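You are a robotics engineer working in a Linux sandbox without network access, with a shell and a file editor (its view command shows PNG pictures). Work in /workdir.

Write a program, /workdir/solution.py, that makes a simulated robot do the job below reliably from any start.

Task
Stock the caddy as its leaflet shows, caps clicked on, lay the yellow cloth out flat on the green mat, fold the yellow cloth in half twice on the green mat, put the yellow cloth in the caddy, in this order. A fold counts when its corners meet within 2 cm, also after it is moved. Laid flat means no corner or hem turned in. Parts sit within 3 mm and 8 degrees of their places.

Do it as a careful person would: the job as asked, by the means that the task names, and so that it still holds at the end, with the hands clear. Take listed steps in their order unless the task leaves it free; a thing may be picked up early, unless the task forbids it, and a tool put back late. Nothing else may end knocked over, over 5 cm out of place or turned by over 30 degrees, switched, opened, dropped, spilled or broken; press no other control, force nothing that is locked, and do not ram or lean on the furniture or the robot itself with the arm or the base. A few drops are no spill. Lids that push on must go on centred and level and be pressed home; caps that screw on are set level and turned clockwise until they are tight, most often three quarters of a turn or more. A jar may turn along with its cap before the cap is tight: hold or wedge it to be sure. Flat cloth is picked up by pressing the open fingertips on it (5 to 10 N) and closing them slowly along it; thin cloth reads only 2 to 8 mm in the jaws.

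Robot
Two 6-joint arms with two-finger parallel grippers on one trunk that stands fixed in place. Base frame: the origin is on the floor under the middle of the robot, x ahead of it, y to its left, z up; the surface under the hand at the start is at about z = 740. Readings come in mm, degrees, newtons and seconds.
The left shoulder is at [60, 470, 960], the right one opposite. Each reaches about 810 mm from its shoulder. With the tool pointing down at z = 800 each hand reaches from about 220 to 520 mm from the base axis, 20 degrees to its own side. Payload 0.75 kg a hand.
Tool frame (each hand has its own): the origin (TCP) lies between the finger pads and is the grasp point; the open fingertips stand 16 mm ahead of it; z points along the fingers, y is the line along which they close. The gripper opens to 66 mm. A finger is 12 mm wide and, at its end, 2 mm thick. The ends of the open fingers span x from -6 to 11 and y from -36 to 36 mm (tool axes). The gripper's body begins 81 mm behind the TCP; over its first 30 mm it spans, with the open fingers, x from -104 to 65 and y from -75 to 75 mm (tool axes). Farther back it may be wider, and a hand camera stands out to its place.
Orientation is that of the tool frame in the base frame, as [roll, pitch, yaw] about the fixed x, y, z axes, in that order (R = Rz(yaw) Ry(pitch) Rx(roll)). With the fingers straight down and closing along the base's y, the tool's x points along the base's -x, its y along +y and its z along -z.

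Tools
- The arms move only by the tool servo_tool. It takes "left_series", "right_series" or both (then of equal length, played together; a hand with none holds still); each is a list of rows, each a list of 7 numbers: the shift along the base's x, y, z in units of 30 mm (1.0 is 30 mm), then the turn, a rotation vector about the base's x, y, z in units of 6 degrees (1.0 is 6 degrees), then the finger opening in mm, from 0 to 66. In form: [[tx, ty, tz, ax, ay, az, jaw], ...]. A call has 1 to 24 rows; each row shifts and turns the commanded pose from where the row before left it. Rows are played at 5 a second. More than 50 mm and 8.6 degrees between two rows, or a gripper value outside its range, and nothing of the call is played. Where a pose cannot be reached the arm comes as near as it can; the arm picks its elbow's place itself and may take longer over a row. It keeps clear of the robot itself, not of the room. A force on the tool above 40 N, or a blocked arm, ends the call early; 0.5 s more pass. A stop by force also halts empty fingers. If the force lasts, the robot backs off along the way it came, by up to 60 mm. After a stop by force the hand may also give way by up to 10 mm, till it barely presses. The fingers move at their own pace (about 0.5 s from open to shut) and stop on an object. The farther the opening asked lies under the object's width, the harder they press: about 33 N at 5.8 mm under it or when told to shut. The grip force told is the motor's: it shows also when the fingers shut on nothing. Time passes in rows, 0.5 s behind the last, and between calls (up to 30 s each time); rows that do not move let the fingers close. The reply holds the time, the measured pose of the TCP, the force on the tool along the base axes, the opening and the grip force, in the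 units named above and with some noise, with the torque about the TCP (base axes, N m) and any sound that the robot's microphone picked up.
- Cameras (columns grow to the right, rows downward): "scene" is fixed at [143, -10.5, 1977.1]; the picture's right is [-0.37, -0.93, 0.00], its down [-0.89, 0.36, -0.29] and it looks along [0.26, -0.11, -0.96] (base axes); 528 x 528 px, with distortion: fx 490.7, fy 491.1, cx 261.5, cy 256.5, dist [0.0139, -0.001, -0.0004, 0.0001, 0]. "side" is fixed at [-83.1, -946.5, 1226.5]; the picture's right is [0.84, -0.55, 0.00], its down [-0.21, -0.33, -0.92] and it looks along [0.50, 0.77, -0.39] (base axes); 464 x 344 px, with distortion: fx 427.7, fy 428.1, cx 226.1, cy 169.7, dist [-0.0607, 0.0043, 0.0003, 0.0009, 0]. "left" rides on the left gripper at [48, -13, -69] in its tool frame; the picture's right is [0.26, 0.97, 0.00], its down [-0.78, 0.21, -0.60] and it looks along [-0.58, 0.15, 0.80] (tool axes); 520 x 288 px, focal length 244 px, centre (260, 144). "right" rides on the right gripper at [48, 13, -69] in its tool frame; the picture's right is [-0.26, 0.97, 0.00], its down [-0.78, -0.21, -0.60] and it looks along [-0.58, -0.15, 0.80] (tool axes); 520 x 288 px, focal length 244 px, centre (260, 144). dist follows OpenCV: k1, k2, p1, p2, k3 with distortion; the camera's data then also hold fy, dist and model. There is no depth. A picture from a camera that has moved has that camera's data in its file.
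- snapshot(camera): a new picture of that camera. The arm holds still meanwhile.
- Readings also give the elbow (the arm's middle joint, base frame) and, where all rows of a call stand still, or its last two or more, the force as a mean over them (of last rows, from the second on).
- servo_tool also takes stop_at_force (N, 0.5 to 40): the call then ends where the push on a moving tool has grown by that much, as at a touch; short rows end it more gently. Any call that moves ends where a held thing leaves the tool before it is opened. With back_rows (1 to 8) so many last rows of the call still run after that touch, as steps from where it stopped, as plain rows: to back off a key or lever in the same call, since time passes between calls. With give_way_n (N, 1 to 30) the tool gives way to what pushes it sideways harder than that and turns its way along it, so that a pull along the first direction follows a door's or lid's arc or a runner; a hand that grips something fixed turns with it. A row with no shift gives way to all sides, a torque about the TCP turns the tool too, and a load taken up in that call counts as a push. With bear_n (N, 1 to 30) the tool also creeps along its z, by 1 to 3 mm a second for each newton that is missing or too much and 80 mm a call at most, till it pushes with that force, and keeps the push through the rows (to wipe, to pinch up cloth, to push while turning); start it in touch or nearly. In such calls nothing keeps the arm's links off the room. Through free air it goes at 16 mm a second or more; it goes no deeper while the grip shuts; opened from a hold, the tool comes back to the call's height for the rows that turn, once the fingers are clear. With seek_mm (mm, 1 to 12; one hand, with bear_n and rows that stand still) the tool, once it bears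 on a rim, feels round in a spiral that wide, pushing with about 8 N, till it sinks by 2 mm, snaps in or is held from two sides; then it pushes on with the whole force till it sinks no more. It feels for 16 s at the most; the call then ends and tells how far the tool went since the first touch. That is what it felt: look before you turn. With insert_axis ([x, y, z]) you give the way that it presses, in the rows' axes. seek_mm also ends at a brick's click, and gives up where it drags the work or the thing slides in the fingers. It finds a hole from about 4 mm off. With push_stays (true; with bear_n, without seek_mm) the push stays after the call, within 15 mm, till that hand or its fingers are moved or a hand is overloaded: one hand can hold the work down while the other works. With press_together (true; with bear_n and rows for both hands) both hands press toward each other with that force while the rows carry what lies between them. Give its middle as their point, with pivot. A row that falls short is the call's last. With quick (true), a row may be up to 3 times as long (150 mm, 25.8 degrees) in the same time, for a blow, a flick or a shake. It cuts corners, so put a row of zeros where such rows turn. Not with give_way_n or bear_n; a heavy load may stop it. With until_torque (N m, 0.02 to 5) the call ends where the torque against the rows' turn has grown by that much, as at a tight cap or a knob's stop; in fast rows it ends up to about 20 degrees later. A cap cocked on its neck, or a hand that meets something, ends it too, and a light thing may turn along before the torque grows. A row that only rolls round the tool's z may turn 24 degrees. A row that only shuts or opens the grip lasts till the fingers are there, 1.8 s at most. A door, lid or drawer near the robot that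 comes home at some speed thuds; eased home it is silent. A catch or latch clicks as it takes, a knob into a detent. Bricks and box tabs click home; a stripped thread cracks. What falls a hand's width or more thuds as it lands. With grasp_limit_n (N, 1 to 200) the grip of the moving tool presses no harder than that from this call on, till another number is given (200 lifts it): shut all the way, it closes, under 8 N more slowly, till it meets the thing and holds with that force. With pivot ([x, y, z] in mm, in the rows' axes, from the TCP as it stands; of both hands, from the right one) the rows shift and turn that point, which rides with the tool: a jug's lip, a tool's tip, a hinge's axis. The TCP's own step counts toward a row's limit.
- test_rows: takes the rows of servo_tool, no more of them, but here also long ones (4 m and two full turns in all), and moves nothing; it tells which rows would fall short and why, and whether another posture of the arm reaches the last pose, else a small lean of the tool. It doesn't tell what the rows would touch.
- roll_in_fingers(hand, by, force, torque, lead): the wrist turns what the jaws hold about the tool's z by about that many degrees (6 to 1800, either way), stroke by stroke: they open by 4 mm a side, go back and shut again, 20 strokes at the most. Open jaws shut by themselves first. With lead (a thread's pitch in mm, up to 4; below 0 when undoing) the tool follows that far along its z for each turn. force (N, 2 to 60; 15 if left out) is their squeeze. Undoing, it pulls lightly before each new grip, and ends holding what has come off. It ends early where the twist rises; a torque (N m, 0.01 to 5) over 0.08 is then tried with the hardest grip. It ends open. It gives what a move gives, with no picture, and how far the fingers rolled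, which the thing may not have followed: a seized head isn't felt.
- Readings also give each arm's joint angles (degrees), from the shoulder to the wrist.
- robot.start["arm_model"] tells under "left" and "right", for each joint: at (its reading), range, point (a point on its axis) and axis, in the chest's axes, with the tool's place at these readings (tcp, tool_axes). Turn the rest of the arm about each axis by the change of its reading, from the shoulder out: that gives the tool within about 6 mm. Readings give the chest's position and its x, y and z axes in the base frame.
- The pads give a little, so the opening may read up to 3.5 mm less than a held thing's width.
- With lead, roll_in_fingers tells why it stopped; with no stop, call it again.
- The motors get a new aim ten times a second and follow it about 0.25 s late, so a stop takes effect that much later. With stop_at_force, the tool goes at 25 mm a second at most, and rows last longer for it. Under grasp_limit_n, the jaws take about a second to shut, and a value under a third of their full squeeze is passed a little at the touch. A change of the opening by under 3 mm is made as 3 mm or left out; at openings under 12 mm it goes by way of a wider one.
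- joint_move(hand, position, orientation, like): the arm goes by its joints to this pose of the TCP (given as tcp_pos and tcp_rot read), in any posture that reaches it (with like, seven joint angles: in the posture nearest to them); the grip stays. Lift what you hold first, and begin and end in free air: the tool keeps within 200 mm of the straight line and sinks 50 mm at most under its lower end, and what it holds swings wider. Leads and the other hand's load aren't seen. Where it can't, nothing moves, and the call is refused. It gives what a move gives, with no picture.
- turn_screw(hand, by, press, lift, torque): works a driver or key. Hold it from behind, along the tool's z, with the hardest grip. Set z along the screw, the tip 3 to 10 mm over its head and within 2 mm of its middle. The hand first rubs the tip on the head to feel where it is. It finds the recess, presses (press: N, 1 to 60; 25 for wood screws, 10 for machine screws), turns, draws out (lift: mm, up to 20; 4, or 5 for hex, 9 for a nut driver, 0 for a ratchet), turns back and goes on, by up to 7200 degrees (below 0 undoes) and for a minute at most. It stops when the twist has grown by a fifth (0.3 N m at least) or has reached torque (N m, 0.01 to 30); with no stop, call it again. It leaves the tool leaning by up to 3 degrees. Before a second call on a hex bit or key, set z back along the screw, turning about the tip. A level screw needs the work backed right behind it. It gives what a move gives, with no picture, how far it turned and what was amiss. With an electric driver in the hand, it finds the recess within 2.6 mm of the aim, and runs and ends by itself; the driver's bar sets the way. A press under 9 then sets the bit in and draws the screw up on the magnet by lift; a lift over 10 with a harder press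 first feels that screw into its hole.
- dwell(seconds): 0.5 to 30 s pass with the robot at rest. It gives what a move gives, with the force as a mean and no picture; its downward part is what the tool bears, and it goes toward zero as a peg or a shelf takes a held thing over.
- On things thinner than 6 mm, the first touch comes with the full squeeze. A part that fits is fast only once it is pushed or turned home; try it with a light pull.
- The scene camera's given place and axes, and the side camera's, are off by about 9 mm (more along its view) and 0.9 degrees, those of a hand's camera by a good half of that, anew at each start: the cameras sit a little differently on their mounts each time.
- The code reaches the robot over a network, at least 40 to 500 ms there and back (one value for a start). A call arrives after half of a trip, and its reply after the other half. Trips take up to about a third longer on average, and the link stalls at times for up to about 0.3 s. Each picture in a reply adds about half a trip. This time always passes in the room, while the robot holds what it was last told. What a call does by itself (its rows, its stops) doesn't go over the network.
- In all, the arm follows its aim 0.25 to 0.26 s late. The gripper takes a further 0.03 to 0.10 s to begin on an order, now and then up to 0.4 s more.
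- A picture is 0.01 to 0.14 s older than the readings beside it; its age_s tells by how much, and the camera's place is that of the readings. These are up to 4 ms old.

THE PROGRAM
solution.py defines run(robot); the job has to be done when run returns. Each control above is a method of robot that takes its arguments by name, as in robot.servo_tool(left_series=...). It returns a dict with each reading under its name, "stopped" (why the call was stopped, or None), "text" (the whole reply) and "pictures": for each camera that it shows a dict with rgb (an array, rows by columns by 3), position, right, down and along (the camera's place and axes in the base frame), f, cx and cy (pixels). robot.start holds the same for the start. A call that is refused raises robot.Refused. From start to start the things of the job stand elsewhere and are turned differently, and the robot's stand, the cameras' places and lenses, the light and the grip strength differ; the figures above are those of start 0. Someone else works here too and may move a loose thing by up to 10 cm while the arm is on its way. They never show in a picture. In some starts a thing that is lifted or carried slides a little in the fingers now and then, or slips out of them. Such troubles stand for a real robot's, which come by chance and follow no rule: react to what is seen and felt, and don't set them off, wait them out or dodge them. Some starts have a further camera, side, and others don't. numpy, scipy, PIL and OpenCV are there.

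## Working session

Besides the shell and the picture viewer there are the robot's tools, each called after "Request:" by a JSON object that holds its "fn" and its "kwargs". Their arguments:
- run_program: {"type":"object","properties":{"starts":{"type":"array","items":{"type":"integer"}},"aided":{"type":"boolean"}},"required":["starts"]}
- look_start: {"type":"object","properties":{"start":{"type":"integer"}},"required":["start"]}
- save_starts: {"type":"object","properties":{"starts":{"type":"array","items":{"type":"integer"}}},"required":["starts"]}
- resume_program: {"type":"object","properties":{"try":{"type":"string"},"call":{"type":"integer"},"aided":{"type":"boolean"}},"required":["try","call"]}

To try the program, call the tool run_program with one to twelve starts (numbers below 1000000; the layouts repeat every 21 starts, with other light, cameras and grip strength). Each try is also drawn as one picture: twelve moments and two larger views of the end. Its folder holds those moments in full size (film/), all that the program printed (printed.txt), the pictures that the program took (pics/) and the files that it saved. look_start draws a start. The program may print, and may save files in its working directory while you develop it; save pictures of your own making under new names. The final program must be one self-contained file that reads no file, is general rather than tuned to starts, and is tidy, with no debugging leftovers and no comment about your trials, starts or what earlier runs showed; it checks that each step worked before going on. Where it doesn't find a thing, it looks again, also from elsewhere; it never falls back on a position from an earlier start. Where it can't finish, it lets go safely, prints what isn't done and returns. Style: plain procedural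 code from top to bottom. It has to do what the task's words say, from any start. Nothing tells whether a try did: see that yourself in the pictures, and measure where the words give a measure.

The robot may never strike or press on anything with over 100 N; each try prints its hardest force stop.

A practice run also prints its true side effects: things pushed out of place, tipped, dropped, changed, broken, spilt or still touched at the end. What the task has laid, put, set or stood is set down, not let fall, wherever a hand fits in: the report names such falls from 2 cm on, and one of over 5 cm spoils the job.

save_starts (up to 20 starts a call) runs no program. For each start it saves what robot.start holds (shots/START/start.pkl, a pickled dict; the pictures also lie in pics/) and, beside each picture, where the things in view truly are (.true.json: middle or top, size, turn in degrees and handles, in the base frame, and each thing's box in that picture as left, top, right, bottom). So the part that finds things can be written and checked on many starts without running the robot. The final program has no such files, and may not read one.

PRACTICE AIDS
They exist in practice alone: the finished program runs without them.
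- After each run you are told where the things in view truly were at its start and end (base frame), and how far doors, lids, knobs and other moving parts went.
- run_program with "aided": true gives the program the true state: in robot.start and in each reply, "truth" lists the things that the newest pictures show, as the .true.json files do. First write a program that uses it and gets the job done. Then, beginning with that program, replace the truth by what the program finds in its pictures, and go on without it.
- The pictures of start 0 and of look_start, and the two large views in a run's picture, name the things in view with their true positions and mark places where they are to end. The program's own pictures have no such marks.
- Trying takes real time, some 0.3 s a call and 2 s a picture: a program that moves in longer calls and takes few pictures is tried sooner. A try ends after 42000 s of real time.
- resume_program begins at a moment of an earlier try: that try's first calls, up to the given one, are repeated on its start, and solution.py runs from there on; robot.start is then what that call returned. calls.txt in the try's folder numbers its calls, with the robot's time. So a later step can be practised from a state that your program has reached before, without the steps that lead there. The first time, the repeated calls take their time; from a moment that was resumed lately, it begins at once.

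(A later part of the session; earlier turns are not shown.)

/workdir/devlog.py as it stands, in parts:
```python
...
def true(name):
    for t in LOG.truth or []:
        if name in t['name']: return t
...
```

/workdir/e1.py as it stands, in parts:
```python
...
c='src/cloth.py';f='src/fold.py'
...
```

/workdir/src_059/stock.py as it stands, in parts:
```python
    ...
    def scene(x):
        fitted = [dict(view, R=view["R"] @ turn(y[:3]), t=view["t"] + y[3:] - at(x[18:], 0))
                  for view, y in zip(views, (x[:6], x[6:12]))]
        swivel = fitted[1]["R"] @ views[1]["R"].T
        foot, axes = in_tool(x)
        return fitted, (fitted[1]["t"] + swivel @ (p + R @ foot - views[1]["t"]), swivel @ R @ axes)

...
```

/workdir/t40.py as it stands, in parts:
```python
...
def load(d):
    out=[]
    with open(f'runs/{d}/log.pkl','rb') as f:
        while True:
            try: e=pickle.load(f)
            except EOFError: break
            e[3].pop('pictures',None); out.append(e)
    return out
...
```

```bash
cd /workdir && cat src/calib.py src/survey.py src/cam.py
```

```text
# ---------------------------------------------------------------- colours

def hue_sat_val(view):
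    """Hue in degrees, saturation and brightness, with the camera's colour cast taken out once it is known."""
    if "hsv" not in view:
        rgb = view["rgb"].astype(np.float32) * S["gain"].get(view["name"], np.ones(3)).astype(np.float32) / 255
        view["hsv"] = cv2.split(cv2.cvtColor(cv2.GaussianBlur(rgb, (0, 0), 0.7), cv2.COLOR_RGB2HSV))
    return view["hsv"]


def ramp(value, low, high):
    return np.clip((value - low) / (high - low), 0, 1)


def hue_near(hue, middle, width, soft=4.0):
    return ramp(width - np.abs(wrap(hue - middle)), -soft, soft)


def mat_colour(view):
    hue, sat, val = hue_sat_val(view)
    return hue_near(hue, 152, 35) * ramp(sat, 0.15, 0.25) * ramp(val, 0.1, 0.16)


def mat_brightness(view):
    on_mat = mat_colour(view) > 0.9
    return float(np.median(hue_sat_val(view)[2][on_mat])) if on_mat.sum() > 200 else 0.4


# ---------------------------------------------------------------- the caddy, and calibration on it

# In the caddy's own frame: origin under its middle, x towards the rack.
CADDY_LOW, CADDY_HIGH = np.array([-133.0, -100, 0]), np.array([133.0, 100, 28])
RACK_LOW, RACK_HIGH = np.array([72.0, -97, 4]), np.array([130.0, 97, 26])
TRAY_MIDDLE, TRAY_HALF = np.array([-29.0, 0, 4]), np.array([101.0, 97])
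MODEL_SPREAD = np.array([1.2, 0.8, 0.8, 2.5, 2.5, 2.5, 14, 5, 3, 0.4, 0.4, 0.4, 4, 4, 7])


def from_caddy(points, caddy=None):
    x, y, yaw = S["caddy"] if caddy is None else caddy
    return points @ turn([0, 0, yaw]).T + [x, y, TABLE]


def to_caddy(points, caddy=None):
    x, y, yaw = S["caddy"] if caddy is None else caddy
    return (points - [x, y, TABLE]) @ turn([0, 0, yaw])


def camera_in_tool(hand):
    side = 1 if hand == "right" else -1
    u, _, v = np.linalg.svd([[-0.2557 * side, -0.7759, -0.5768], [0.9668, -0.205 * side, -0.1526 * side],
                             [0, -0.5967, 0.8025]])
    return {"R": u @ v, "t": np.array([48, 12.7 * side, -69.5])}


def finger_outline(opening):
    """Samples of the fingertips' edges that the hand's own camera sees, in the tool's frame."""
    out = []
    for side in (-1, 1):
        y = opening / 2
        far, near = np.array([0.1, side * (y + 0.35), 16]), np.array([10.0, side * (y + 0.55), 16.4])
        inner, outer = np.array([-0.347, side * 0.09, -1]), np.array([0.216, side * 0.4, -1])
        back = near + [0, side * 0.5, 0]
        out += [line_samples(far + inner, far + 25 * inner, [-1, -side, 0], 2),
                line_samples(0.9 * far + 0.1 * near, 0.15 * far + 0.85 * near, [0, -side, 3], 1),
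                line_samples(back + outer, back + 19 * outer, [1, side, 1], 2)]
    return np.vstack(out)


def clear_of_fingers(view, opening):
    camera = nudged(dict(view, **camera_in_tool(view["name"])), S["model"][view["name"]][9:])
    hidden = np.zeros(view["rgb"].shape[:2], np.uint8)
    for side in (-1, 1):
        finger = np.array([[0, 0, 16], [10, 1, 16.5], [-24, 6, -54], [22, 22, -26], [28, 24, -40], [27, 24, -52],
                           [27, 4, -52], [-20, 25, -54]])
        pixels = project(camera, (finger + [0, opening / 2, 0]) * [1, side, 1])
        cv2.fillConvexPoly(hidden, cv2.convexHull(np.clip(pixels, -3000, 3000).astype(np.int32)), 1)
    margin = 9 if view["name"] in S["fingers"] else 31
    return (1 - cv2.dilate(hidden, np.ones((margin, margin), np.uint8))).astype(np.float32)


def calibrated(raw, model):
    """A hand camera's view put right by a model: six joint offsets, a shift, and the camera's seat."""
    axes, points, _ = raw["chain"]
    view = nudged(raw, model[9:])
    for axis, point, offset in list(zip(axes, points, model))[::-1]:
        R = turn(axis * offset)
        view["R"], view["t"] = R @ view["R"], point + R @ (view["t"] - point)
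    view["t"] = view["t"] + model[6:9]
    return view


def look(name):
    raw = raw_view(name, call("snapshot", camera=name)["pictures"][name])
    if name not in HANDS:
        return nudged(raw, S["model"][name])
    raw["chain"] = chain(name, read_joints(name))
    raw["free"] = clear_of_fingers(raw, reading(name, "gripper_width"))
    return dict(calibrated(raw, S["model"][name]), raw=raw)


def fit_mount(hand, views):
    """Finds how the camera sits on the hand from the outline of the open fingers."""
    background = np.max([view["rgb"].max(2) for view in views], 0)
    image = cv2.GaussianBlur(np.minimum(background, 130).astype(np.float32), (0, 0), 0.7)
    camera = dict(views[0], **camera_in_tool(hand), free=np.ones(image.shape, np.float32))
    samples, x = finger_outline(OPEN), np.zeros(6)
    for radius in (40, 25, 12, 6, 3):
        pixels, normals, found = find_edges(nudged(camera, x), image, samples, radius, 6)
        edges = samples[found, :3], pixels[found], normals[found]
        x = least_squares(lambda x: np.r_[softened(edge_errors(nudged(camera, x), *edges), radius / 6),
                                          0.5 * x / MODEL_SPREAD[9:]], x).x
    S["model"][hand][9:] = x
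    S["fingers"][hand] = camera, edges


def softened(errors, scale):
    """Errors whose squares grow ever more slowly beyond `scale`, so that strays count little."""
    return np.sign(errors) * scale * np.sqrt(np.log1p((errors / scale)**2))


def grid(xs, ys, z):
    return np.array([[x, y, z] for x in xs for y in ys], float)


def caddy_patches(view):
    """Pairs of points on and round the caddy and a map of the colour that belongs there."""
    _, sat, val = hue_sat_val(view)
    level = mat_brightness(view)
    white = ramp(sat, 0.28, 0.18) * ramp(val, 0.9 * level, 1.2 * level)
    dark = ramp(val, 0.75 * level, 0.55 * level) * ramp(sat, 0.6, 0.45)
    around = np.vstack([grid(np.linspace(-130, 110, 8), (-116, 116), 10), grid([-152], np.linspace(-90, 90, 6), 10)])
    patches = [(grid(np.linspace(-120, 52, 6), np.linspace(-88, 88, 6), 8), white),
               (grid((80, 101, 122), np.linspace(-88, 88, 8), 27), dark), (around, mat_colour(view))]
    return [(points, np.where(view["free"] > 0, cv2.blur(colour, (3, 3)), 0.4)) for points, colour in patches]


def search_caddy(view, near, within):
    """The caddy's place (x, y, yaw) that best explains a view, and its score from 0 to 1."""
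    patches = caddy_patches(view)
    best, score = np.array(near), 0.0
    for reach, step, yaws in ((within, 15, np.arange(-24, 25, 8)), (16, 4, np.arange(-6, 7, 2))):
        shifts = grid(*[np.arange(-reach, reach + 1, step)] * 2, 0)
        centre, score = best, 0.0
        for yaw in yaws:
            caddy = centre + [0, 0, yaw]
            scores = np.mean([sample(colour, project(view, from_caddy(points, caddy) + shifts[:, None]), 0.3, 0).mean(1)
                              for points, colour in patches], 0)
            if scores.max() > score:
                best, score = caddy + shifts[scores.argmax()], scores.max()
    return best, score


def aimed_at_caddy(view, reach, count):
    """The view with its camera turned so that the caddy appears where it is known to be: the likeliest ways."""
    patches = [(from_caddy(points), colour) for points, colour in caddy_patches(view)]
    angles = np.linspace(-reach, reach, 13)
    turns = np.array([[a, b, c, 0, 0, 0] for a in angles for b in angles for c in angles[2:11:2]])
    scores = np.array([sum(sample(colour, project(nudged(view, x), points), 0.4, 0).mean() for points, colour in patches)
                       for x in turns])
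    chosen = []
    for _ in range(count):
        x = turns[scores.argmax()]
        scores[np.linalg.norm(turns - x, axis=1) < 0.35 * reach] = 0
        chosen.append(nudged(view, x))
    return chosen


def greenness(view):
    rgb = view["rgb"] * S["gain"].get(view["name"], np.ones(3))
    return cv2.GaussianBlur((rgb[..., 1] - rgb[..., 0]).astype(np.float32), (0, 0), 0.7)


def brightness(view):
    return cv2.GaussianBlur(view["rgb"].min(2).astype(np.float32), (0, 0), 0.6)


def caddy_edges(view, radius, caddy=None):
    """Points of the caddy's outline and the rack's, in the caddy's frame, with their pixels and normals."""
    eye = to_caddy(view["t"], caddy)
    shell, rack = box_outline(CADDY_LOW, CADDY_HIGH, eye, 6), box_outline(RACK_LOW, RACK_HIGH, eye, 4)
    at_rim = eye + (rack[:, :3] - eye) * ((CADDY_HIGH[2] - eye[2]) / (rack[:, 2:3] - eye[2]))
    hidden = (np.abs(at_rim[:, :2]) > RACK_HIGH[:2] + 0.5).any(1)
    rack[hidden & (rack[:, 0] > RACK_LOW[0]), 2] = CADDY_HIGH[2]
    rack = rack[~hidden | (rack[:, 0] > RACK_LOW[0]) & (rack[:, 5] == 0)]
    R = turn([0, 0, (S["caddy"] if caddy is None else caddy)[2]])
    edges = []
    for samples, image, least in ((shell, greenness(view), 5), (rack, brightness(view), 10)):
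        placed = np.c_[from_caddy(samples[:, :3], caddy), samples[:, 3:6] @ R.T, samples[:, 6:] @ R.T]
        pixels, normals, found = find_edges(view, image, placed, radius, least)
        edges.append((samples[found, :3], pixels[found], normals[found]))
    return tuple(np.vstack(column) for column in zip(*edges))


def fitted_to_caddy(view, radii, spread=(3, 3, 3, 12, 12, 12)):
    """The view with its camera moved so that the caddy's outline fits, and the edges that agree."""
    x = np.zeros(6)
    for radius in radii:
        points, pixels, normals = caddy_edges(nudged(view, x), radius)
        placed = from_caddy(points)
        x = least_squares(lambda x: np.r_[softened(edge_errors(nudged(view, x), placed, pixels, normals), radius / 5),
                                          x / spread], x).x
    good = np.abs(edge_errors(nudged(view, x), placed, pixels, normals)) < 1.0
    return nudged(view, x), (points[good], pixels[good], normals[good])


def adjust(hand, sightings, free_caddy, scale=1.0):
    """Fits a hand's model, and if asked the caddy's place, to the edges seen in several views."""
    camera, fingers = S["fingers"][hand]

    def errors(x):
        caddy = S["caddy"] + x[15:] * free_caddy
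        seen = [edge_errors(calibrated(raw, x[:15]), from_caddy(points, caddy), pixels, normals)
                for raw, (points, pixels, normals) in sightings]
        return np.r_[0.35 * softened(np.concatenate(seen), scale),
                     softened(edge_errors(nudged(camera, x[9:15]), *fingers), 0.5),
                     0.6 * x[:15] / MODEL_SPREAD, 0.001 * x[15:]]

    x = least_squares(errors, np.r_[S["model"][hand], 0, 0, 0], x_scale="jac").x
    S["model"][hand], S["caddy"] = x[:15], S["caddy"] + x[15:] * free_caddy


def learn_colour_cast(name, views):
    floor = from_caddy(grid(np.linspace(-95, 40, 8), np.linspace(-65, 65, 8), 4))
    seen = []
    for view in views:
        pixels = project(view, floor)
        rgb = np.stack([sample(view["rgb"][..., c], pixels, order=0) for c in range(3)], 1).astype(float)
        seen += [c / c.mean() for c, free in zip(rgb, sample(view["free"], pixels, order=0))
                 if free and 0.62 * c.max() < c.min() and 90 < c.max() < 250]
    S["gain"][name] = 1 / np.median(seen, 0) if len(seen) > 10 else np.ones(3)


def first_sight(view, near, within):
    """Finds the caddy in a view whose colour cast is not known yet."""
    found = []
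    for warmth in (-0.1, 0, 0.1, 0.2):
        S["gain"][view["name"]] = np.array([1 - warmth, 1, 1 + warmth])
        found.append(search_caddy(dict(view), near, within))
    dbg("first sight", view["name"], [(c.round(), round(s, 2)) for c, s in found])
    S["caddy"] = max(found, key=lambda option: option[1])[0]
    learn_colour_cast(view["name"], [view])


def calibrate_from(hand, views, free_caddy):
    """Calibrates an arm from its camera's views of the caddy. Returns the number of views that fit well."""
    raws = [view["raw"] for view in views]
    fit_mount(hand, raws)
    learn_colour_cast(hand, views)
    for raw in raws:
        raw["free"] = clear_of_fingers(raw, OPEN)
    sightings = []
    for raw in raws:
        view = calibrated(raw, S["model"][hand])
        fits = [fitted_to_caddy(v, (9, 6, 4, 2.5))[1] for v in [view] + aimed_at_caddy(view, 8, 3)]
        sightings.append((raw, max(fits, key=lambda edges: len(edges[0]))))
    for scale in (20, 2):
        adjust(hand, [sighting for sighting in sightings if len(sighting[1][0]) > 60] or sightings, free_caddy, scale)
    for radius in (4, 2.5):
        sightings = [(raw, caddy_edges(calibrated(raw, S["model"][hand]), radius)) for raw in raws]
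        adjust(hand, sightings, free_caddy)
    views = [calibrated(raw, S["model"][hand]) for raw in raws]
    learn_colour_cast(hand, views)
    agreeing = [(np.abs(edge_errors(view, from_caddy(points), pixels, normals)) < 1).sum()
                for view, (_, (points, pixels, normals)) in zip(views, sightings)]
    dbg("calib", hand, S["model"][hand].round(1), S["caddy"].round(1), np.array(agreeing), np.array([len(s[1][0]) for s in sightings]), S["gain"][hand].round(2).tolist())
    return views, sum(count > 60 for count in agreeing)


def begin(robot):
    S.clear()
    S.update(robot=robot, reading=robot.start, sounds="", gain={}, fingers={}, feet={}, seated=[],
             jaw={hand: OPEN for hand in HANDS},
             play={hand: np.zeros(6) for hand in HANDS}, push={hand: np.zeros(3) for hand in HANDS},
             model={"left": np.zeros(15), "right": np.zeros(15), "scene": np.zeros(6), "side": np.zeros(6)})


# ---------------------------------------------------------------- looking round

PARKED = {"left": (np.array([375.0, 430, 1010]), tool_frame(-15, 0)),
          "right": (np.array([375.0, -480, 1010]), tool_frame(0, 0))}
# Views of the caddy: azimuth from the line from the shoulder, lean, distance, and the point looked at (caddy's x).
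CALIBRATION_VIEWS = {"right": [(-20, 0, 440, 0), (-55, 0, 400, 0), (-25, 15, 300, 80), (10, 20, 320, 70),
                               (30, 0, 360, 20), (-5, -20, 380, 0)],
                     "left": [(0, 8, 450, 0), (-30, 15, 420, 0), (-8, 28, 390, 20), (9, 12, 420, 40)]}


def radial(hand, point):
    return heading(point[:2] - SHOULDER[hand][:2])


def viewpoint(hand, target, azimuth, lean, distance, lowest=905.0):
    """A reachable pose from which the hand's camera has `target` between the fingers."""
    camera = camera_in_tool(hand)
    for _ in range(30):
        pose = pose_with(camera["t"] + distance * camera["R"][:, 2], target, tool_frame(azimuth, lean))
        if pose[0][2] < lowest:
            distance += 12
        elif np.linalg.norm(pose[0] - HAND_LENGTH * pose[1][:, 2] - SHOULDER[hand]) > 575:
            lean, distance = lean + 2, distance + 4
        elif pose[0][0] < 270 or not reachable(hand, pose):
            lean -= 3
        else:
            break
    return pose


def look_from(hand, pose):
    swing({hand: pose}, OPEN)
    return look(hand)


def calibrate(hand, unsure):
    """Calibrates an arm on the caddy, whose place is unsure by so many mm. Returns the views, and how many fit well."""
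    views, S["model"][hand] = [], np.zeros(15)
    for azimuth, lean, distance, x in CALIBRATION_VIEWS[hand]:
        target = from_caddy(np.array([x, 0.0, 10.0]))
        views.append(look_from(hand, viewpoint(hand, target, radial(hand, target) + azimuth, lean, distance)))
        if unsure and len(views) == 1:
            first_sight(views[0], S["caddy"], unsure)
    return calibrate_from(hand, views, unsure > 0)
# ---------------------------------------------------------------- cameras and outlines

def project(view, points):
    """Pixels (column, row) of points; those behind the camera go far off the picture."""
    c = (points - view["t"]) @ view["R"]
    depth = c[..., 2:]
    xy = np.where(depth > 5, c[..., :2] / np.maximum(depth, 5), 50.0)
    r2 = np.minimum((xy**2).sum(-1, keepdims=True), 1.5)
    return xy * (1 + view["k"][0] * r2 + view["k"][1] * r2**2) * view["f"] + view["centre"]


def rays(view, pixels):
    seen = (np.asarray(pixels, float) - view["centre"]) / view["f"]
    xy = seen
    for _ in range(4):
        r2 = (xy**2).sum(-1, keepdims=True)
        xy = seen / (1 + view["k"][0] * r2 + view["k"][1] * r2**2)
    d = np.concatenate([xy, np.ones_like(xy[..., :1])], -1) @ view["R"].T
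    return d / np.linalg.norm(d, axis=-1, keepdims=True)


def on_plane(view, pixels, z):
    d = rays(view, pixels)
    return view["t"] + d * (z - view["t"][2]) / np.minimum(d[..., 2:], -1e-3)


def sample(image, pixels, outside=0.0, order=1):
    return ndimage.map_coordinates(image, [pixels[..., 1], pixels[..., 0]], order=order, cval=outside)


def raw_view(name, picture):
    """A picture with its camera as the robot reports it."""
    u, _, v = np.linalg.svd(np.array([picture["right"], picture["down"], picture["along"]], float).T)
    return {"name": name, "rgb": picture["rgb"], "R": u @ v, "t": np.array(picture["position"], float),
            "f": np.array([picture["f"], picture.get("fy", picture["f"])], float),
            "centre": np.array([picture["cx"], picture["cy"]]) - 0.5, "k": list(picture.get("dist", [0, 0]))[:2],
            "free": np.ones(picture["rgb"].shape[:2], np.float32)}


def nudged(view, x):
    """The view with its camera turned (x[:3]) and shifted (x[3:6]) in its own axes."""
    return dict(view, R=view["R"] @ turn(x[:3]), t=view["t"] + view["R"] @ x[3:6])


def line_samples(a, b, outward, step):
    """Rows of (point, tangent, outward direction) along a straight edge."""
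    count = max(2, int(np.linalg.norm(b - a) / step))
    points = a + ((np.arange(count) + 0.5) / count)[:, None] * (b - a)
    return np.c_[points, np.tile(np.r_[unit(b - a), outward], (count, 1))]


def box_outline(low, high, eye, step):
    """Samples of those edges of an upright box that form its outline seen from `eye`."""
    ends, out = np.array([low, high], float), []
    for along in range(3):
        i, j = (along + 1) % 3, (along + 2) % 3
        for si in (0, 1):
            for sj in (0, 1):
                if ((eye[i] > ends[si, i]) == si) == ((eye[j] > ends[sj, j]) == sj):
                    continue
                a, outward = ends[0].copy(), np.zeros(3)
                a[i], a[j] = ends[si, i], ends[sj, j]
                outward[i], outward[j] = 2 * si - 1, 2 * sj - 1
                b = a.copy()
                b[along] = ends[1, along]
                out.append(line_samples(a, b, outward, step))
    return np.vstack(out)


def find_edges(view, image, samples, radius, least):
    """Searches across each sample for the place where `image` rises outwards.

    Returns the pixels found, the outline's normals and which samples found an edge."""
    points = samples[:, :3]
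    start = project(view, points)
    along = project(view, points + 0.5 * samples[:, 3:6]) - start
    along /= np.maximum(np.linalg.norm(along, axis=1, keepdims=True), 1e-9)
    normal = along[:, ::-1] * [1, -1]
    normal *= np.sign(((project(view, points + 0.5 * samples[:, 6:9]) - start) * normal).sum(1))[:, None]
    steps = np.arange(-radius - 1, radius + 1.01, 0.5)
    line = start[:, None] + steps[:, None] * normal[:, None]
    profile = sum(sample(image, line + k * along[:, None], np.nan) for k in (-1, 0, 1)) / 3
    free = sample(view["free"], line, order=0)
    rise = np.nan_to_num(profile[:, 2:] - profile[:, :-2]) * free[:, 1:-1]
    steps = steps[1:-1]
    row = np.arange(len(points))
    best = np.clip((rise * np.exp(-0.7 * (steps / radius)**2)).argmax(1), 1, len(steps) - 2)
    before, peak, after = rise[row, best - 1], rise[row, best], rise[row, best + 1]
    offset = steps[best] + 0.5 * np.clip(0.5 * (before - after) / np.minimum(before - 2 * peak + after, -1e-6), -1, 1)
    found = (peak > least) & (free[:, len(steps) // 2 + 1] > 0) & (peak >= before) & (peak >= after)
    return start + offset[:, None] * normal, normal, found


def edge_errors(view, points, pixels, normals):
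    return ((project(view, points) - pixels) * normals).sum(1)
```

```bash
cd /workdir && cat src/parts.py; cat build.py devlog.py ed.py; cat exp/tab.py | cut -c1-200; cat exp/cl.py
```

```text
# ---------------------------------------------------------------- finding the parts

# Profiles from the foot up: height, radius and the colour above that height. For the flat brush, half its thickness.
PROFILES = {
    "bottle": [(0, 17, "blue"), (28, 17, "pale"), (68, 17, "blue"), (75, 16.5, "blue"), (82, 11, "pale"),
               (86, 11, "pale"), (87, 9, "pale"), (96, 9, "pale"), (97, 6, "pale"), (106, 6, "pale")],
    "tube": [(0, 12, "pale"), (72, 12, "pale"), (73, 11, "pale"), (76, 11, "pale"), (77, 8, "any"), (83, 8, "any")],
    "brush": [(0, 7, "yellow"), (30, 7, "yellow"), (58, 5, "any"), (67, 5, "dark"), (68, 4.2, "dark"), (90, 4.2, "dark")],
    "puffer": [(0, 14, "red"), (26, 14, "red"), (32, 18, "red"), (40, 20.4, "red"), (48, 21, "red"), (57, 19.6, "red"),
               (65, 16, "red"), (71, 11, "red"), (75, 4.5, "dark"), (112, 1.5, "dark")],
    "lid": [(0, 12.3, "green"), (16, 12.3, "green")],
    "cap": [(0, 11, "orange"), (24, 11, "orange")]}
BRUSH_HALF_WIDTH = 12.6
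HUES = {"blue": (205, 22, 0.5), "red": (0, 13, 0.6), "orange": (23, 9, 0.45), "yellow": (45, 10, 0.62),
        "green": (122, 17, 0.45), "cloth": (40, 17, 0.4)}


def colour_map(view, colour):
    """How much each pixel looks like a colour, from 0 to 1."""
    maps = view.setdefault("maps", {})
    if colour not in maps:
        hue, sat, val = hue_sat_val(view)
        level = mat_brightness(view)
        if colour == "mat":
            maps[colour] = mat_colour(view) * (1 - colour_map(view, "green"))
        elif colour == "any":
            maps[colour] = 1 - colour_map(view, "mat")
        elif colour == "pale":
            maps[colour] = ramp(sat, 0.3 + 0.12 * hue_near(hue, 80, 45), 0.2) * ramp(val, 0.5 * level, 0.7 * level)
        elif colour == "dark":
            maps[colour] = ramp(val, 0.75 * level, 0.55 * level) * ramp(sat, 0.55, 0.4)
        else:
            middle, width, least = HUES[colour]
            dim = 0.35 * level if colour == "cloth" else 0.08
            maps[colour] = hue_near(hue, middle, width) * ramp(sat, least - 0.08, least + 0.08) * ramp(val, dim, 1.6 * dim)
    return maps[colour]


def height_of(name):
    return PROFILES[name][-1][0]


def section(name, z):
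    """Radius and colour at a height."""
    heights, radii, colours = zip(*PROFILES[name])
    return np.interp(z, heights, radii), colours[np.searchsorted(heights, z, "right") - 1]


def rings(name, step=4.0):
    """Points on a part's surface in its own frame, ring above ring."""
    heights = np.union1d([row[0] for row in PROFILES[name]], np.arange(0, height_of(name), step))
    round_ = np.array([towards(a) for a in np.arange(0, 360, 7.5)])
    square = round_ / np.linalg.norm(round_, 5, axis=1, keepdims=True)
    radii = [section(name, z)[0] for z in heights]
    return np.array([(square * [r, BRUSH_HALF_WIDTH, 0] if name == "brush" else r * round_) + z * UP
                     for r, z in zip(radii, heights)])


def part_evidence(view, name, feet):
    """For each place of the foot: how far a view speaks for the part standing there, and how much of it is in sight."""
    facing = at((view["t"] - feet).T, np.zeros(len(feet))).T
    facing /= np.maximum(np.linalg.norm(facing, axis=1, keepdims=True), 1e-6)
    across = np.cross(facing, UP)
    total, seen, levels = np.zeros(len(feet)), np.zeros(len(feet)), np.linspace(0.1, 0.92, 7) * height_of(name)
    for z in levels:
        radius, colour = section(name, z)
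        like, mat = colour_map(view, colour), colour_map(view, "mat")
        wide = 1.3 * (BRUSH_HALF_WIDTH if name == "brush" else radius) + 4
        inside = project(view, feet + z * UP + radius * np.array([0.6 * facing + k * across for k in (-0.5, 0.5)]))
        outside = project(view, feet + z * UP + wide * np.array([-across, across]))
        free = sample(view["free"], inside, order=0).mean(0)
        total += free * ((sample(like, inside) - 0.7 * sample(mat, inside)).mean(0)
                         - 0.8 * (sample(like, outside) * sample(view["free"], outside, order=0)).mean(0))
        seen += free
    ground = project(view, feet + 30 * np.array([-across, across, facing]))
    total += 0.25 * seen * (sample(colour_map(view, "mat"), ground).max(0) - 1)
    return total / len(levels), seen / len(levels)


def part_scores(name, views, feet):
    """How well the views together speak for a part at each place of its foot; and the evidence of each view."""
    evidence = np.array([part_evidence(view, name, feet) for view in views])
    return evidence[:, 0].sum(0) / (evidence[:, 1].sum(0) + 0.08 * len(views)), evidence


def search_part(name, views, near, reach):
    """The place near another at which a part's colours fit best, and its score."""
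    for span, step in ((reach, 3), (6, 1)):
        feet = near + grid(*[np.arange(-span, span + 1, step)] * 2, 0)
        scores = part_scores(name, views, feet)[0]
        near = feet[scores.argmax()]
    return near, scores.max()


def silhouette(view, points):
    """Those points of a stack of rings that lie on its outline in a view: their indices, pixels and normals."""
    pixels = project(view, points)
    low = np.clip(pixels.reshape(-1, 2).min(0), -300, 800) - 8
    scaled = np.clip((pixels - low) * 3, 0, 3000)
    mask = np.zeros(tuple(scaled.reshape(-1, 2).max(0)[::-1].astype(int) + 24), np.uint8)
    for pair in zip(scaled, scaled[1:]):
        cv2.fillConvexPoly(mask, cv2.convexHull(np.rint(np.vstack(pair)).astype(np.int32)), 1)
    depth = cv2.distanceTransform(mask, cv2.DIST_L2, 5)
    scaled = scaled.reshape(-1, 2)
    chosen = np.flatnonzero(sample(depth, scaled) < 1.8)
    slope = np.gradient(cv2.GaussianBlur(mask.astype(np.float32), (0, 0), 4))
    normals = -np.c_[sample(slope[1], scaled[chosen]), sample(slope[0], scaled[chosen])]
    normals /= np.maximum(np.linalg.norm(normals, axis=1, keepdims=True), 1e-9)
    _, spread = np.unique(np.rint(scaled[chosen] / 6), axis=0, return_index=True)
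    return chosen[spread], pixels.reshape(-1, 2)[chosen[spread]], normals[spread]


def colour_borders(view, name, pose, own):
    """Points on the near side of a part where one colour meets another: as `silhouette`, with the colour inside."""
    out = []
    for below, above in zip(PROFILES[name], PROFILES[name][1:]):
        if below[2] != above[2] and above[1] > 4.6:
            ring = own[own[:, 0, 2] == above[0]][0]
            placed = ring @ pose[1].T + pose[0]
            outward = np.cross(np.roll(placed, -1, 0) - np.roll(placed, 1, 0), pose[1][:, 2])
            near = np.flatnonzero([unit(n) @ unit(view["t"] - p) > 0.25 for n, p in zip(outward, placed)])
            way, colour = (-1, above[2]) if below[2] in ("pale", "any") else (1, below[2])
            for k in near:
                before, here, after, up = project(view, np.array([placed[k - 1], placed[k], placed[(k + 1) % len(ring)],
                                                                  placed[k] + way * pose[1][:, 2]]))
                normal = unit((after - before)[::-1] * [1, -1])
                out.append((ring[k], here, normal * np.sign(normal @ (up - here)), colour))
    return out


def part_edges(view, name, pose, radius, hidden=None):
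    """Points of a part's edges in its own frame with the pixels found for them and normals; and how many were sought.

    Points between the two heights in `hidden` are left out."""
    own = rings(name)
    chosen, start, normals = silhouette(view, own @ pose[1].T + pose[0])
    sought = [(point, pixel, normal, section(name, point[2])[1])
              for point, pixel, normal in zip(own.reshape(-1, 3)[chosen], start, normals)]
    points, start, normals, colours = map(np.array, zip(*sought, *colour_borders(view, name, pose, own)))
    steps = np.arange(-radius - 2, radius + 2.01, 0.5)
    line = start[:, None] + steps[:, None] * normals[:, None]
    rgb = cv2.GaussianBlur(view["rgb"].astype(np.float32), (0, 0), 0.7)
    profile = np.stack([sample(rgb[..., c], line) for c in range(3)], -1)
    change = np.linalg.norm(profile[:, 5:-3] - profile[:, 3:-5], axis=2)
    like = np.zeros(line.shape[:2])
    for colour in set(colours):
        like[colours == colour] = sample(colour_map(view, colour), line[colours == colour])
    free = sample(view["free"], line, order=0)
    change *= free[:, 8:] * free[:, :-8]
    steps = steps[4:-4]
    strength = change * (0.1 + like[:, :-8]) * (1.25 - like[:, 8:]) * np.exp(-0.7 * (steps / radius)**2)
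    row, best = np.arange(len(points)), np.clip(strength.argmax(1), 1, len(steps) - 2)
    before, peak, after = change[row, best - 1], change[row, best], change[row, best + 1]
    offset = steps[best] + 0.5 * np.clip(0.5 * (before - after) / np.minimum(before - 2 * peak + after, -1e-6), -1, 1)
    in_sight = free[:, free.shape[1] // 2] > 0
    if hidden:
        in_sight &= (points[:, 2] < hidden[0]) | (points[:, 2] > hidden[1])
    found = (strength[row, best] > 3) & in_sight
    return (points[found], (start + offset[:, None] * normals)[found], normals[found]), in_sight.sum()


def fit_part(name, views, pose_for, spread, start, radii=(6, 4, 2.5)):
    """Fits the numbers that `pose_for` turns into a pose. Returns them and the share of the outline that agrees."""
    x = np.array(start, float)

    def errors(x):
        p, R = pose_for(x)
        return np.concatenate([edge_errors(view, e[0] @ R.T + p, *e[1:]) for view, (e, _) in zip(views, edges)])

    for radius in radii:
        edges = [part_edges(view, name, pose_for(x), radius) for view in views]
        x = least_squares(lambda x: np.r_[softened(errors(x), radius / 4), (x - start) / spread], x, x_scale=spread).x
    return x, (np.abs(errors(x)) < 1.3).sum() / max(sum(count for _, count in edges), 25)


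def standing(x):
    return at(x, TABLE), turn([0, 0, x[2]])


def fit_standing(name, views, foot):
    """Place and yaw of a part that stands near `foot`, and how well that fits."""
    fits = [fit_part(name, views, standing, np.array([8, 8, 40.0]), [foot[0], foot[1], yaw])
            for yaw in (np.arange(-75, 90, 30) if name == "brush" else [0])]
    return max(fits, key=lambda fit: fit[1])


def find_part(name, views):
    """Where on the mat a part stands, or None. Its colours suggest places, and its outline decides between them."""
    x, y, _ = S["caddy"]
    feet = grid(np.arange(S["front"] + 14, x + 160, 6), np.arange(y - 300, y + 480, 6), TABLE)
    feet = feet[(np.abs(to_caddy(feet)[:, :2]) > CADDY_HIGH[:2] + 5).any(1)]
    (scores, evidence), highest, best = part_scores(name, views, feet), 0.7, None
    for _ in range(3):
        i = scores.argmax()
        speaks, seen = evidence[:, :, i].T
        clearest = [views[k] for k in np.argsort(-seen - 0.3 * speaks)[:3] if seen[k] > 0.3]
        if clearest and scores[i] > max(0.15, highest - 1):
            foot, score = search_part(name, views, feet[i], 0)
            place, fit = fit_standing(name, clearest, foot)
            dbg("seen", name, place, round(score, 2), round(fit, 2))
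            if fit > 0.4 and score + fit > highest:
                highest, best = score + fit, at(place, TABLE)
        scores[np.linalg.norm(feet - feet[i], axis=1) < 35] = -1
    return best
import sys,pickle,base64
args=sys.argv[1:];extra=''
if '--resume' in args:
    i=args.index('--resume');rest=args[i+1:];args=args[:i];sts=[]
    for run,n in zip(rest[::2],map(int,rest[1::2])):
        with open(f'/workdir/runs/{run}/state.pkl','rb') as f:
            while True:
                try: k,v=pickle.load(f)
                except EOFError: break
                if k<=n: st=v
        sts.append((float([l for l in open(f'/workdir/runs/{run}/calls.txt') if l.split()[0]==str(n)][0].split()[1]),st))
    extra=f'\n_STATE={base64.b64encode(pickle.dumps(sts))!r}\n'
s=''.join(open(f).read()+'\n' for f in args)+extra+open('/workdir/devlog.py').read()
compile(s,'solution.py','exec')
open('/workdir/solution.py','w').write(s)

# ---- dev logging (not part of the final program)
import pickle as _pk
class _Log:
    def __init__(s, r):
        s._r = r; s.Refused = r.Refused; s.start = r.start; s.n = 0; s.truth = r.start.get('truth'); s.t = 0
        s._g = open('state.pkl', 'wb'); s._f = open('log.pkl', 'wb'); s._w('start', {}, r.start)
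    def _w(s, name, kw, rep):
        _pk.dump((s.n, name, kw, rep), s._f); s._f.flush()
    def __getattr__(s, name):
        f = getattr(s._r, name)
        def g(**kw):
            rep = f(**kw); s.n += 1
            if rep.get('truth'): s.truth = rep['truth']
            s.t = rep.get('time', s.t)
            s._w(name, kw, rep)
            _pk.dump((s.n, ({k: v for k, v in S.items() if k not in ('robot', 'fingers', 'FIT', 'views', 'slacks', 'most')}, globals().get('KNOWN'))), s._g); s._g.flush()
            return rep
        return g
_run = run
def run(robot):
    import builtins
    lg = _Log(robot)
    globals()['LOG'] = lg
    globals()['print'] = lambda *a, **k: builtins.print('[%d %.0fs]' % (lg.n, lg.t), *a, flush=True, **k)
    np.set_printoptions(precision=1, suppress=True, linewidth=200)
    _run(lg)
def dbg(*a):
    import builtins
    with open('dbg.txt','a') as f: builtins.print('[%d %.0fs]' % (LOG.n, LOG.t), *a, file=f)
def true(name):
    for t in LOG.truth or []:
        if name in t['name']: return t
def restore(robot):
    import base64
    st, known = min(_pk.loads(base64.b64decode(_STATE)), key=lambda e: abs(e[0] - robot.start['time']))[1]
    S.clear(); S.update(st); S['robot'] = robot; S['fingers'] = dict.fromkeys(HANDS)
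    if 'time' in robot.start: S['reading'] = robot.start
    if known: KNOWN.update(known)
def sub(p,a,b,n=1):
    s=open(p).read(); assert s.count(a)>=1,(p,a[:50]); open(p,'w').write(s.replace(a,b) if n==0 else s.replace(a,b,n))
def between(p,a,b,new):
    s=open(p).read(); i=s.index(a); j=s.index(b,i) if b else len(s); open(p,'w').write(s[:i]+new+s[j:])
TAB={'[426, 8]': {'right': ([0.0, 0.2, -0.4, -0.3, 1.6, 2.1, -0.0, -0.0, -2.9, 0.0, 0.1, -0.2, -2.2, -0.3, -3.9], [1.01, 0.98, 1.01]), 'caddy': [495.1, -261.4, -0.4], 'left': ([-1.3, 0.4, -0.3, 2.9, 1
NAMES=dict(bottle='blue spray bottle',tube='swab tube',brush='yellow dusting brush',puffer='red air puffer',cap='orange spray cap',lid='green swab lid')
KNOWN={}
def true_off(name): return None
def remember():
    for t in LOG.truth or []: KNOWN[t['name']]=t
def W(p):
    return from_caddy(np.array(p,float)-at(KNOWN['c0'],TABLE))
def corners():
    remember(); return W(KNOWN['yellow cloth']['own_corners'])
def report(tag):
    remember(); c=KNOWN['yellow cloth']
    dbg(tag,corners().round().astype(int).tolist(),c['lies_open'],c['top_z'],[reading(h,'gripper_width') for h in HANDS],{k:v for k,v in c.items() if k not in ('name','centre','corners','top_z','own_corners','lies_open','box')} or '')
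def quick_prepare(robot,clear=True):
    begin(robot); S.update(feet={},seated=[]); remember()
    e=TAB[str([int(v) for v in KNOWN['yellow cloth']['centre'][:2]])]; KNOWN.update(e['things']); KNOWN['start']=e['start']
    KNOWN['c0']=KNOWN['white cleaning caddy']['centre'][:2]; S['caddy']=np.array(e['caddy'])
    for h in HANDS: S['model'][h]=np.array(e[h][0]); S['gain'][h]=np.array(e[h][1])
    S['leaflet']=S['caddy'][0]+158; swing(PARKED,OPEN)
    if not clear: return
    k=0
    for n,full in NAMES.items():
        if full in KNOWN and KNOWN[full]['centre'][1]>KNOWN['c0'][1]+60:
            f=at(W(KNOWN[full]['centre']),TABLE); az=radial('right',f)
            lean=next(l for l in range(0,50,5) if strain('right',shifted(grip_pose(n,f,az,l),110*UP))<100)
            g=grip_pose(n,f,az,lean); rise('right',900); swing({'right':(at(g[0],900),g[1])},OPEN); descend('right',g,(30,0)); still(['right'],[0]); rise('right',930)
            swing({'right':(np.array([480,S['caddy'][1]-230,900.]),tool_frame(0,0))}); still(['right'],[OPEN]); k+=1
    rise('right',930); swing(PARKED,OPEN)
def lean_for(hand,places,az,least=0):
    return next((l for l in range(least,60,3) if all(strain(hand,tip_pose(p,az,l))<100 and np.linalg.norm(tip_pose(p,az,l)[0]-HAND_LENGTH*tool_frame(az,l)[:,2]-SHOULDER[hand])<585 for p in places)),45)
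def shots():
    look('scene')
    try: look('side')
    except Stuck: pass
def overview(cy):
    swing(PARKED,OPEN); shots()
    look_from('left',viewpoint('left',np.array([430,cy,TABLE]),-45,-15,480)); swing({'left':PARKED['left']})
def release(hands,up=60):
    still(hands,[25]); follow({h:[shifted(tool_pose(h),up*UP)] for h in hands})
```

```bash
cd /workdir && python3 - <<'E'
import pickle,numpy as np
np.set_printoptions(precision=1,suppress=True,linewidth=200)
import glob
d=glob.glob('runs/054*80')[0]; print(d)
with open(d+'/log.pkl','rb') as f:
    while True:
        try: n,name,kw,rep=pickle.load(f)
        except EOFError: break
        if 294<=n<=308:
            print(n,name,{k:(len(v) if isinstance(v,list) else v) for k,v in kw.items()},rep.get('time'),rep.get('stopped'),rep.get('right_tcp_pos'),rep.get('right_joint angles'), rep.get('left_tcp_pos'))
            if name=='servo_tool' and 'right_series' in kw: print('   sum',np.array(kw['right_series']).sum(0)[:3]*30, [k for k in rep if k not in ('text',) and not k.startswith(('left','right'))])
E
grep -n "\[\(29\|30\)[0-9] " runs/054*80/dbg.txt | cut -c1-220
```

```text
runs/054_start80
294 snapshot {'camera': 'scene'} None None None None None
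295 snapshot {'camera': 'side'} None None None None None
296 servo_tool {'right_series': 16} 501.9 None [472.3, -330.3, 791.5] [5.7, 28.3, 0.0, 113.6, 54.9, 36.9, -40.6] [369.3, 430.1, 1013.6]
   sum [  -3.8 -210.1  -51.6] ['stopped', 'time', 'chest position', 'chest axes', 'truth', 'pictures']
297 snapshot {'camera': 'scene'} None None None None None
298 snapshot {'camera': 'side'} None None None None None
299 servo_tool {'right_series': 4} 505.2 None [472.0, -330.3, 791.4] [5.7, 28.4, 0.0, 113.6, 55.0, 37.0, -40.9] [369.2, 430.1, 1013.7]
   sum [0. 0. 0.] ['stopped', 'time', 'chest position', 'chest axes', 'truth', 'pictures']
300 servo_tool {'right_series': 2} 506.3 None [469.3, -342.6, 810.3] [3.9, 24.9, 0.0, 114.6, 52.0, 39.0, -39.0] [369.2, 430.1, 1013.7]
   sum [ -1.8 -12.   28.9] ['stopped', 'time', 'chest position', 'chest axes', 'truth', 'pictures']
301 servo_tool {'right_series': 4} 507.8 None [472.4, -341.6, 922.2] [3.9, 11.8, 0.0, 108.7, 39.2, 52.7, -20.5] [369.2, 429.9, 1013.6]
   sum [  4.5   1.8 114.5] ['stopped', 'time', 'chest position', 'chest axes', 'truth', 'pictures']
302 servo_tool {'left_series': 6, 'right_series': 6} 509.6 None [377.2, -474.2, 1015.5] [-1.8, -8.0, 0.0, 107.7, 1.7, 79.1, -2.0] [373.1, 432.7, 1008.4]
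   sum [ -97.8 -135.2   89. ] ['stopped', 'time', 'chest position', 'chest axes', 'truth', 'pictures']
303 snapshot {'camera': 'scene'} None None None None None
304 servo_tool {'left_series': 9, 'right_series': 9} 512.6 None [375.1, -477.8, 1012.8] [-2.0, -8.2, 0.0, 108.3, 0.9, 78.9, -1.1] [388.4, 682.3, 1032.2]
   sum [-3.8 -2.  -9.1] ['stopped', 'time', 'chest position', 'chest axes', 'truth', 'pictures']
305 snapshot {'camera': 'left'} None None None None None
306 servo_tool {'left_series': 4, 'right_series': 4} 514.5 None [375.1, -477.0, 1012.0] [-1.9, -8.1, 0.0, 108.4, 0.9, 78.8, -1.0] [263.3, 763.1, 1075.6]
   sum [ 2.5  2.4 -3.8] ['stopped', 'time', 'chest position', 'chest axes', 'truth', 'pictures']
307 snapshot {'camera': 'left'} None None None None None
85:[290 489s]   scooped [ 1.8  9.6 -1.1]
86:[292 494s] pinch [('right', array([351.1, 146.9, 752.2]), 10.3)]
87:[292 494s]   caddy [-4.  0.  2.] 0.58
88:[295 498s] hang [[515, -2, 741], [513, -14, 750], [511, 2, 755], [518, -4, 742]] 0.21 825.0 [66.1, 10.3]
89:[298 502s] laid [[547, -204, 745], [545, -215, 752], [542, -194, 755], [549, -203, 746]] 0.24 792.0 [66.1, 10.3]
90:[298 502s]   tip [-29.5 -59.5  33.1]
91:[307 514s] FOLD2 [[547, -202, 745], [543, -213, 753], [541, -193, 755], [548, -201, 746]] 0.25 771.0 [66.1, 66.1]
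92:[307 514s]   area 0 flaw 118.9 [436. 543. 419. 535.] [[261.0, 524.0], [697.0, 520.0], [684.0, 1063.0], [265.0, 1059.0]] [ 105. -285.  380.  -14.]
```

```bash
cd /workdir && cat offl.py; ls runs/054_start80/pics | grep -E "^(30[0-9])" ; python3 - <<'E'
import pickle,numpy as np,cv2
ims=[]
with open('/workdir/runs/054_start80/log.pkl','rb') as f:
    while True:
        try: n,name,kw,rep=pickle.load(f)
        except EOFError: break
        if n in (303,305,307):
            im=list(rep['pictures'].values())[0]['rgb']; ims.append(im)
H=max(i.shape[0] for i in ims)
right=np.vstack(ims[1:]); 
a=np.zeros((576,528,3),np.uint8); a[:528]=ims[0]
cv2.imwrite('/workdir/v/a.jpg',np.hstack([a,right])[...,::-1])
E
```

```text
# offline helpers: load the source modules without a robot
from dev import *
import os
def dbg(*a):
    if not QUIET: print(*a)
QUIET=True
for m in ('kin','cam','motion','calib','survey','parts','stock','cloth','fold','main'):
    if os.path.exists(f'/workdir/src/{m}.py'): exec(open(f'/workdir/src/{m}.py').read())
class FakeRobot:
    Refused=RuntimeError
    def __init__(s,start): s.start=start
    def snapshot(s,camera): return {'pictures':{camera:s.pic}}
def view_of(p):
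    S['reading']=p['read'];S['robot'].pic=p
    v=look(p['cam']);v['n']=p['n'];v['truth']=p.get('truth');return v
def fresh(run):
    L=load(run);begin(FakeRobot(L[0][3]));return L
def dots(im,px,c=(255,0,255),r=1):
    for u in np.reshape(px,(-1,2)):
        if abs(u).max()<2000: cv2.circle(im,(int(u[0]*16),int(u[1]*16)),int(r*16),c,-1,cv2.LINE_AA,4)
    return im
def views_of(run,cams=None,a=0,b=1e9):
    L=fresh(run);st=[]
    with open(run+'/state.pkl','rb') as f:
        while True:
            try: st.append(pickle.load(f))
            except EOFError: break
    rb=S['robot'];S.update(st[-1][1][0]);S['robot']=rb
    return [view_of(p) for p in pics(run,cams) if a<=p['n']<=b and p['read'] is not None],st[-1][1][1]
300_scene.json
300_scene.png
301_side.json
301_side.png
303_scene.json
303_scene.png
305_left.json
305_left.png
306_right.json
306_right.png
```

View /workdir/v/a.jpg

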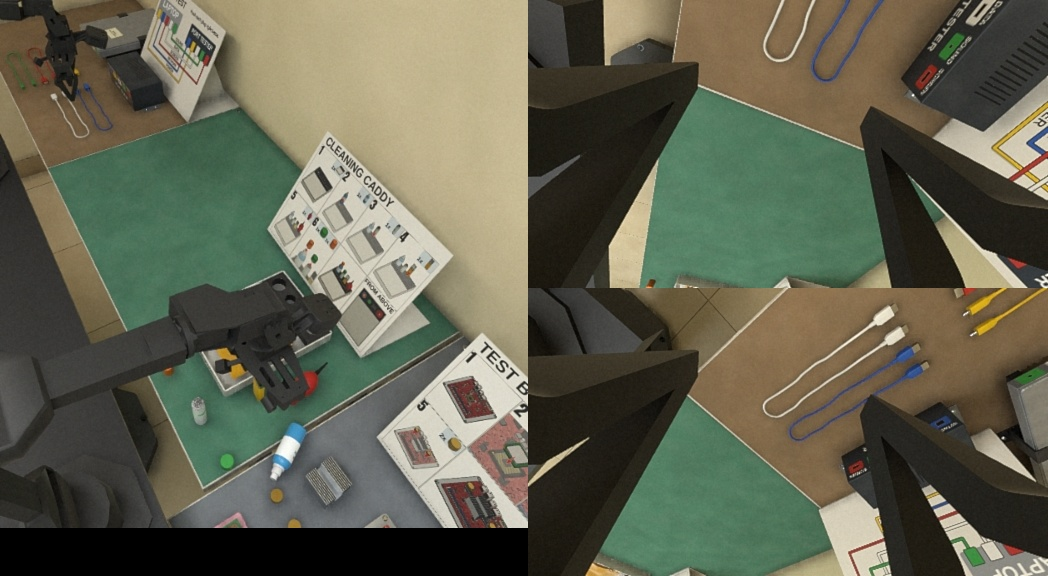

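```bash
cd /workdir && ls shots | head -40; python3 - <<'E'
import json,glob
for s in sorted(glob.glob('/workdir/shots/*'),key=lambda p:int(p.split('/')[-1]))[:22]:
    th={}
    for f in glob.glob(s+'/pics/*.true.json')+glob.glob(s+'/*.true.json'):
        d=json.load(open(f))
        for t in (d if isinstance(d,list) else d.get('things',d.get('truth',[]))): th[t['name']]=t
    m=[t for n,t in th.items() if 'mat' in n]; c=[t for n,t in th.items() if 'caddy' in n and 'white' in n]; y=[t for n,t in th.items() if 'yellow cloth' in n]
    sc=[json.load(open(f)) for f in glob.glob(s+'/pics/*scene.json')+glob.glob(s+'/*scene.json')]
    print(s.split('/')[-1],[(t['name'],t.get('centre'),t.get('size')) for t in m],c[0]['centre'] if c else None,y[0]['centre'] if y else None, sc[0].get('position') if sc else None)
E
```

```text
0
1
10
11
12
13
14
15
16
17
18
19
2
3
4
5
6
7
8
9
0 [('green mat', None, [997.0, 633.0])] [500.0, -310.0, 754.0] [494.0, -137.0, 763.0] [143.0, -10.5, 1977.1]
1 [('green mat', None, [997.0, 633.0])] [500.0, -260.0, 754.0] [509.0, -32.0, 756.0] [-8.7, -214.9, 2262.4]
2 [('green mat', None, [997.0, 633.0])] [500.0, -210.0, 754.0] [538.0, 10.0, 758.0] [773.5, -66.6, 1978.7]
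3 [('green mat', None, [997.0, 633.0])] [550.0, -260.0, 754.0] [565.0, 8.0, 758.0] [584.6, -80.6, 2015.2]
4 [('green mat', None, [997.0, 633.0])] [500.0, -260.0, 754.0] [511.0, -10.0, 758.0] [725.1, -64.8, 1993.5]
5 [('green mat', None, [997.0, 633.0])] [500.0, -260.0, 754.0] [481.0, 24.0, 758.0] [67.4, -119.1, 1946.0]
6 [('green mat', None, [997.0, 633.0])] [500.0, -260.0, 754.0] [506.0, 65.0, 756.0] [-86.0, 183.6, 2263.3]
7 [('green mat', None, [997.0, 633.0])] [500.0, -260.0, 754.0] [488.0, 7.0, 757.0] [732.2, 323.3, 2320.3]
8 [('green mat', None, [997.0, 633.0])] [500.0, -260.0, 754.0] [438.0, 36.0, 756.0] [-30.6, -938.2, 1187.6]
9 [('green mat', None, [997.0, 633.0])] [500.0, -260.0, 754.0] [485.0, -70.0, 756.0] [379.8, -890.4, 1557.2]
10 [('green mat', None, [997.0, 633.0])] [500.0, -260.0, 754.0] [424.0, 20.0, 758.0] [-10.5, -126.9, 2293.4]
11 [('green mat', None, [997.0, 633.0])] [500.0, -160.0, 754.0] [474.0, 16.0, 760.0] [350.7, -133.0, 1956.0]
12 [('green mat', None, [997.0, 633.0])] [500.0, -260.0, 754.0] [445.0, 11.0, 755.0] [501.4, -176.3, 2331.7]
13 [('green mat', None, [997.0, 633.0])] [500.0, -260.0, 754.0] [426.0, 8.0, 758.0] [470.9, -454.1, 2294.5]
14 [('green mat', None, [997.0, 633.0])] [500.0, -260.0, 754.0] [555.0, -43.0, 755.0] [50.5, 22.0, 2256.3]
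15 [('green mat', None, [997.0, 633.0])] [500.0, -260.0, 754.0] [495.0, -28.0, 756.0] [774.0, 23.0, 1988.4]
16 [('green mat', None, [997.0, 633.0])] [500.0, -260.0, 754.0] [491.0, -20.0, 756.0] [-33.2, -18.8, 2281.6]
17 [] [500.0, -260.0, 754.0] [541.0, -8.0, 756.0] [-138.9, -1087.8, 1638.4]
18 [] [500.0, -310.0, 754.0] [546.0, -69.0, 759.0] [120.1, 185.1, 1948.1]
19 [('green mat', None, [997.0, 633.0])] [500.0, -310.0, 754.0] [522.0, -70.0, 758.0] [393.7, -393.9, 2324.0]
```

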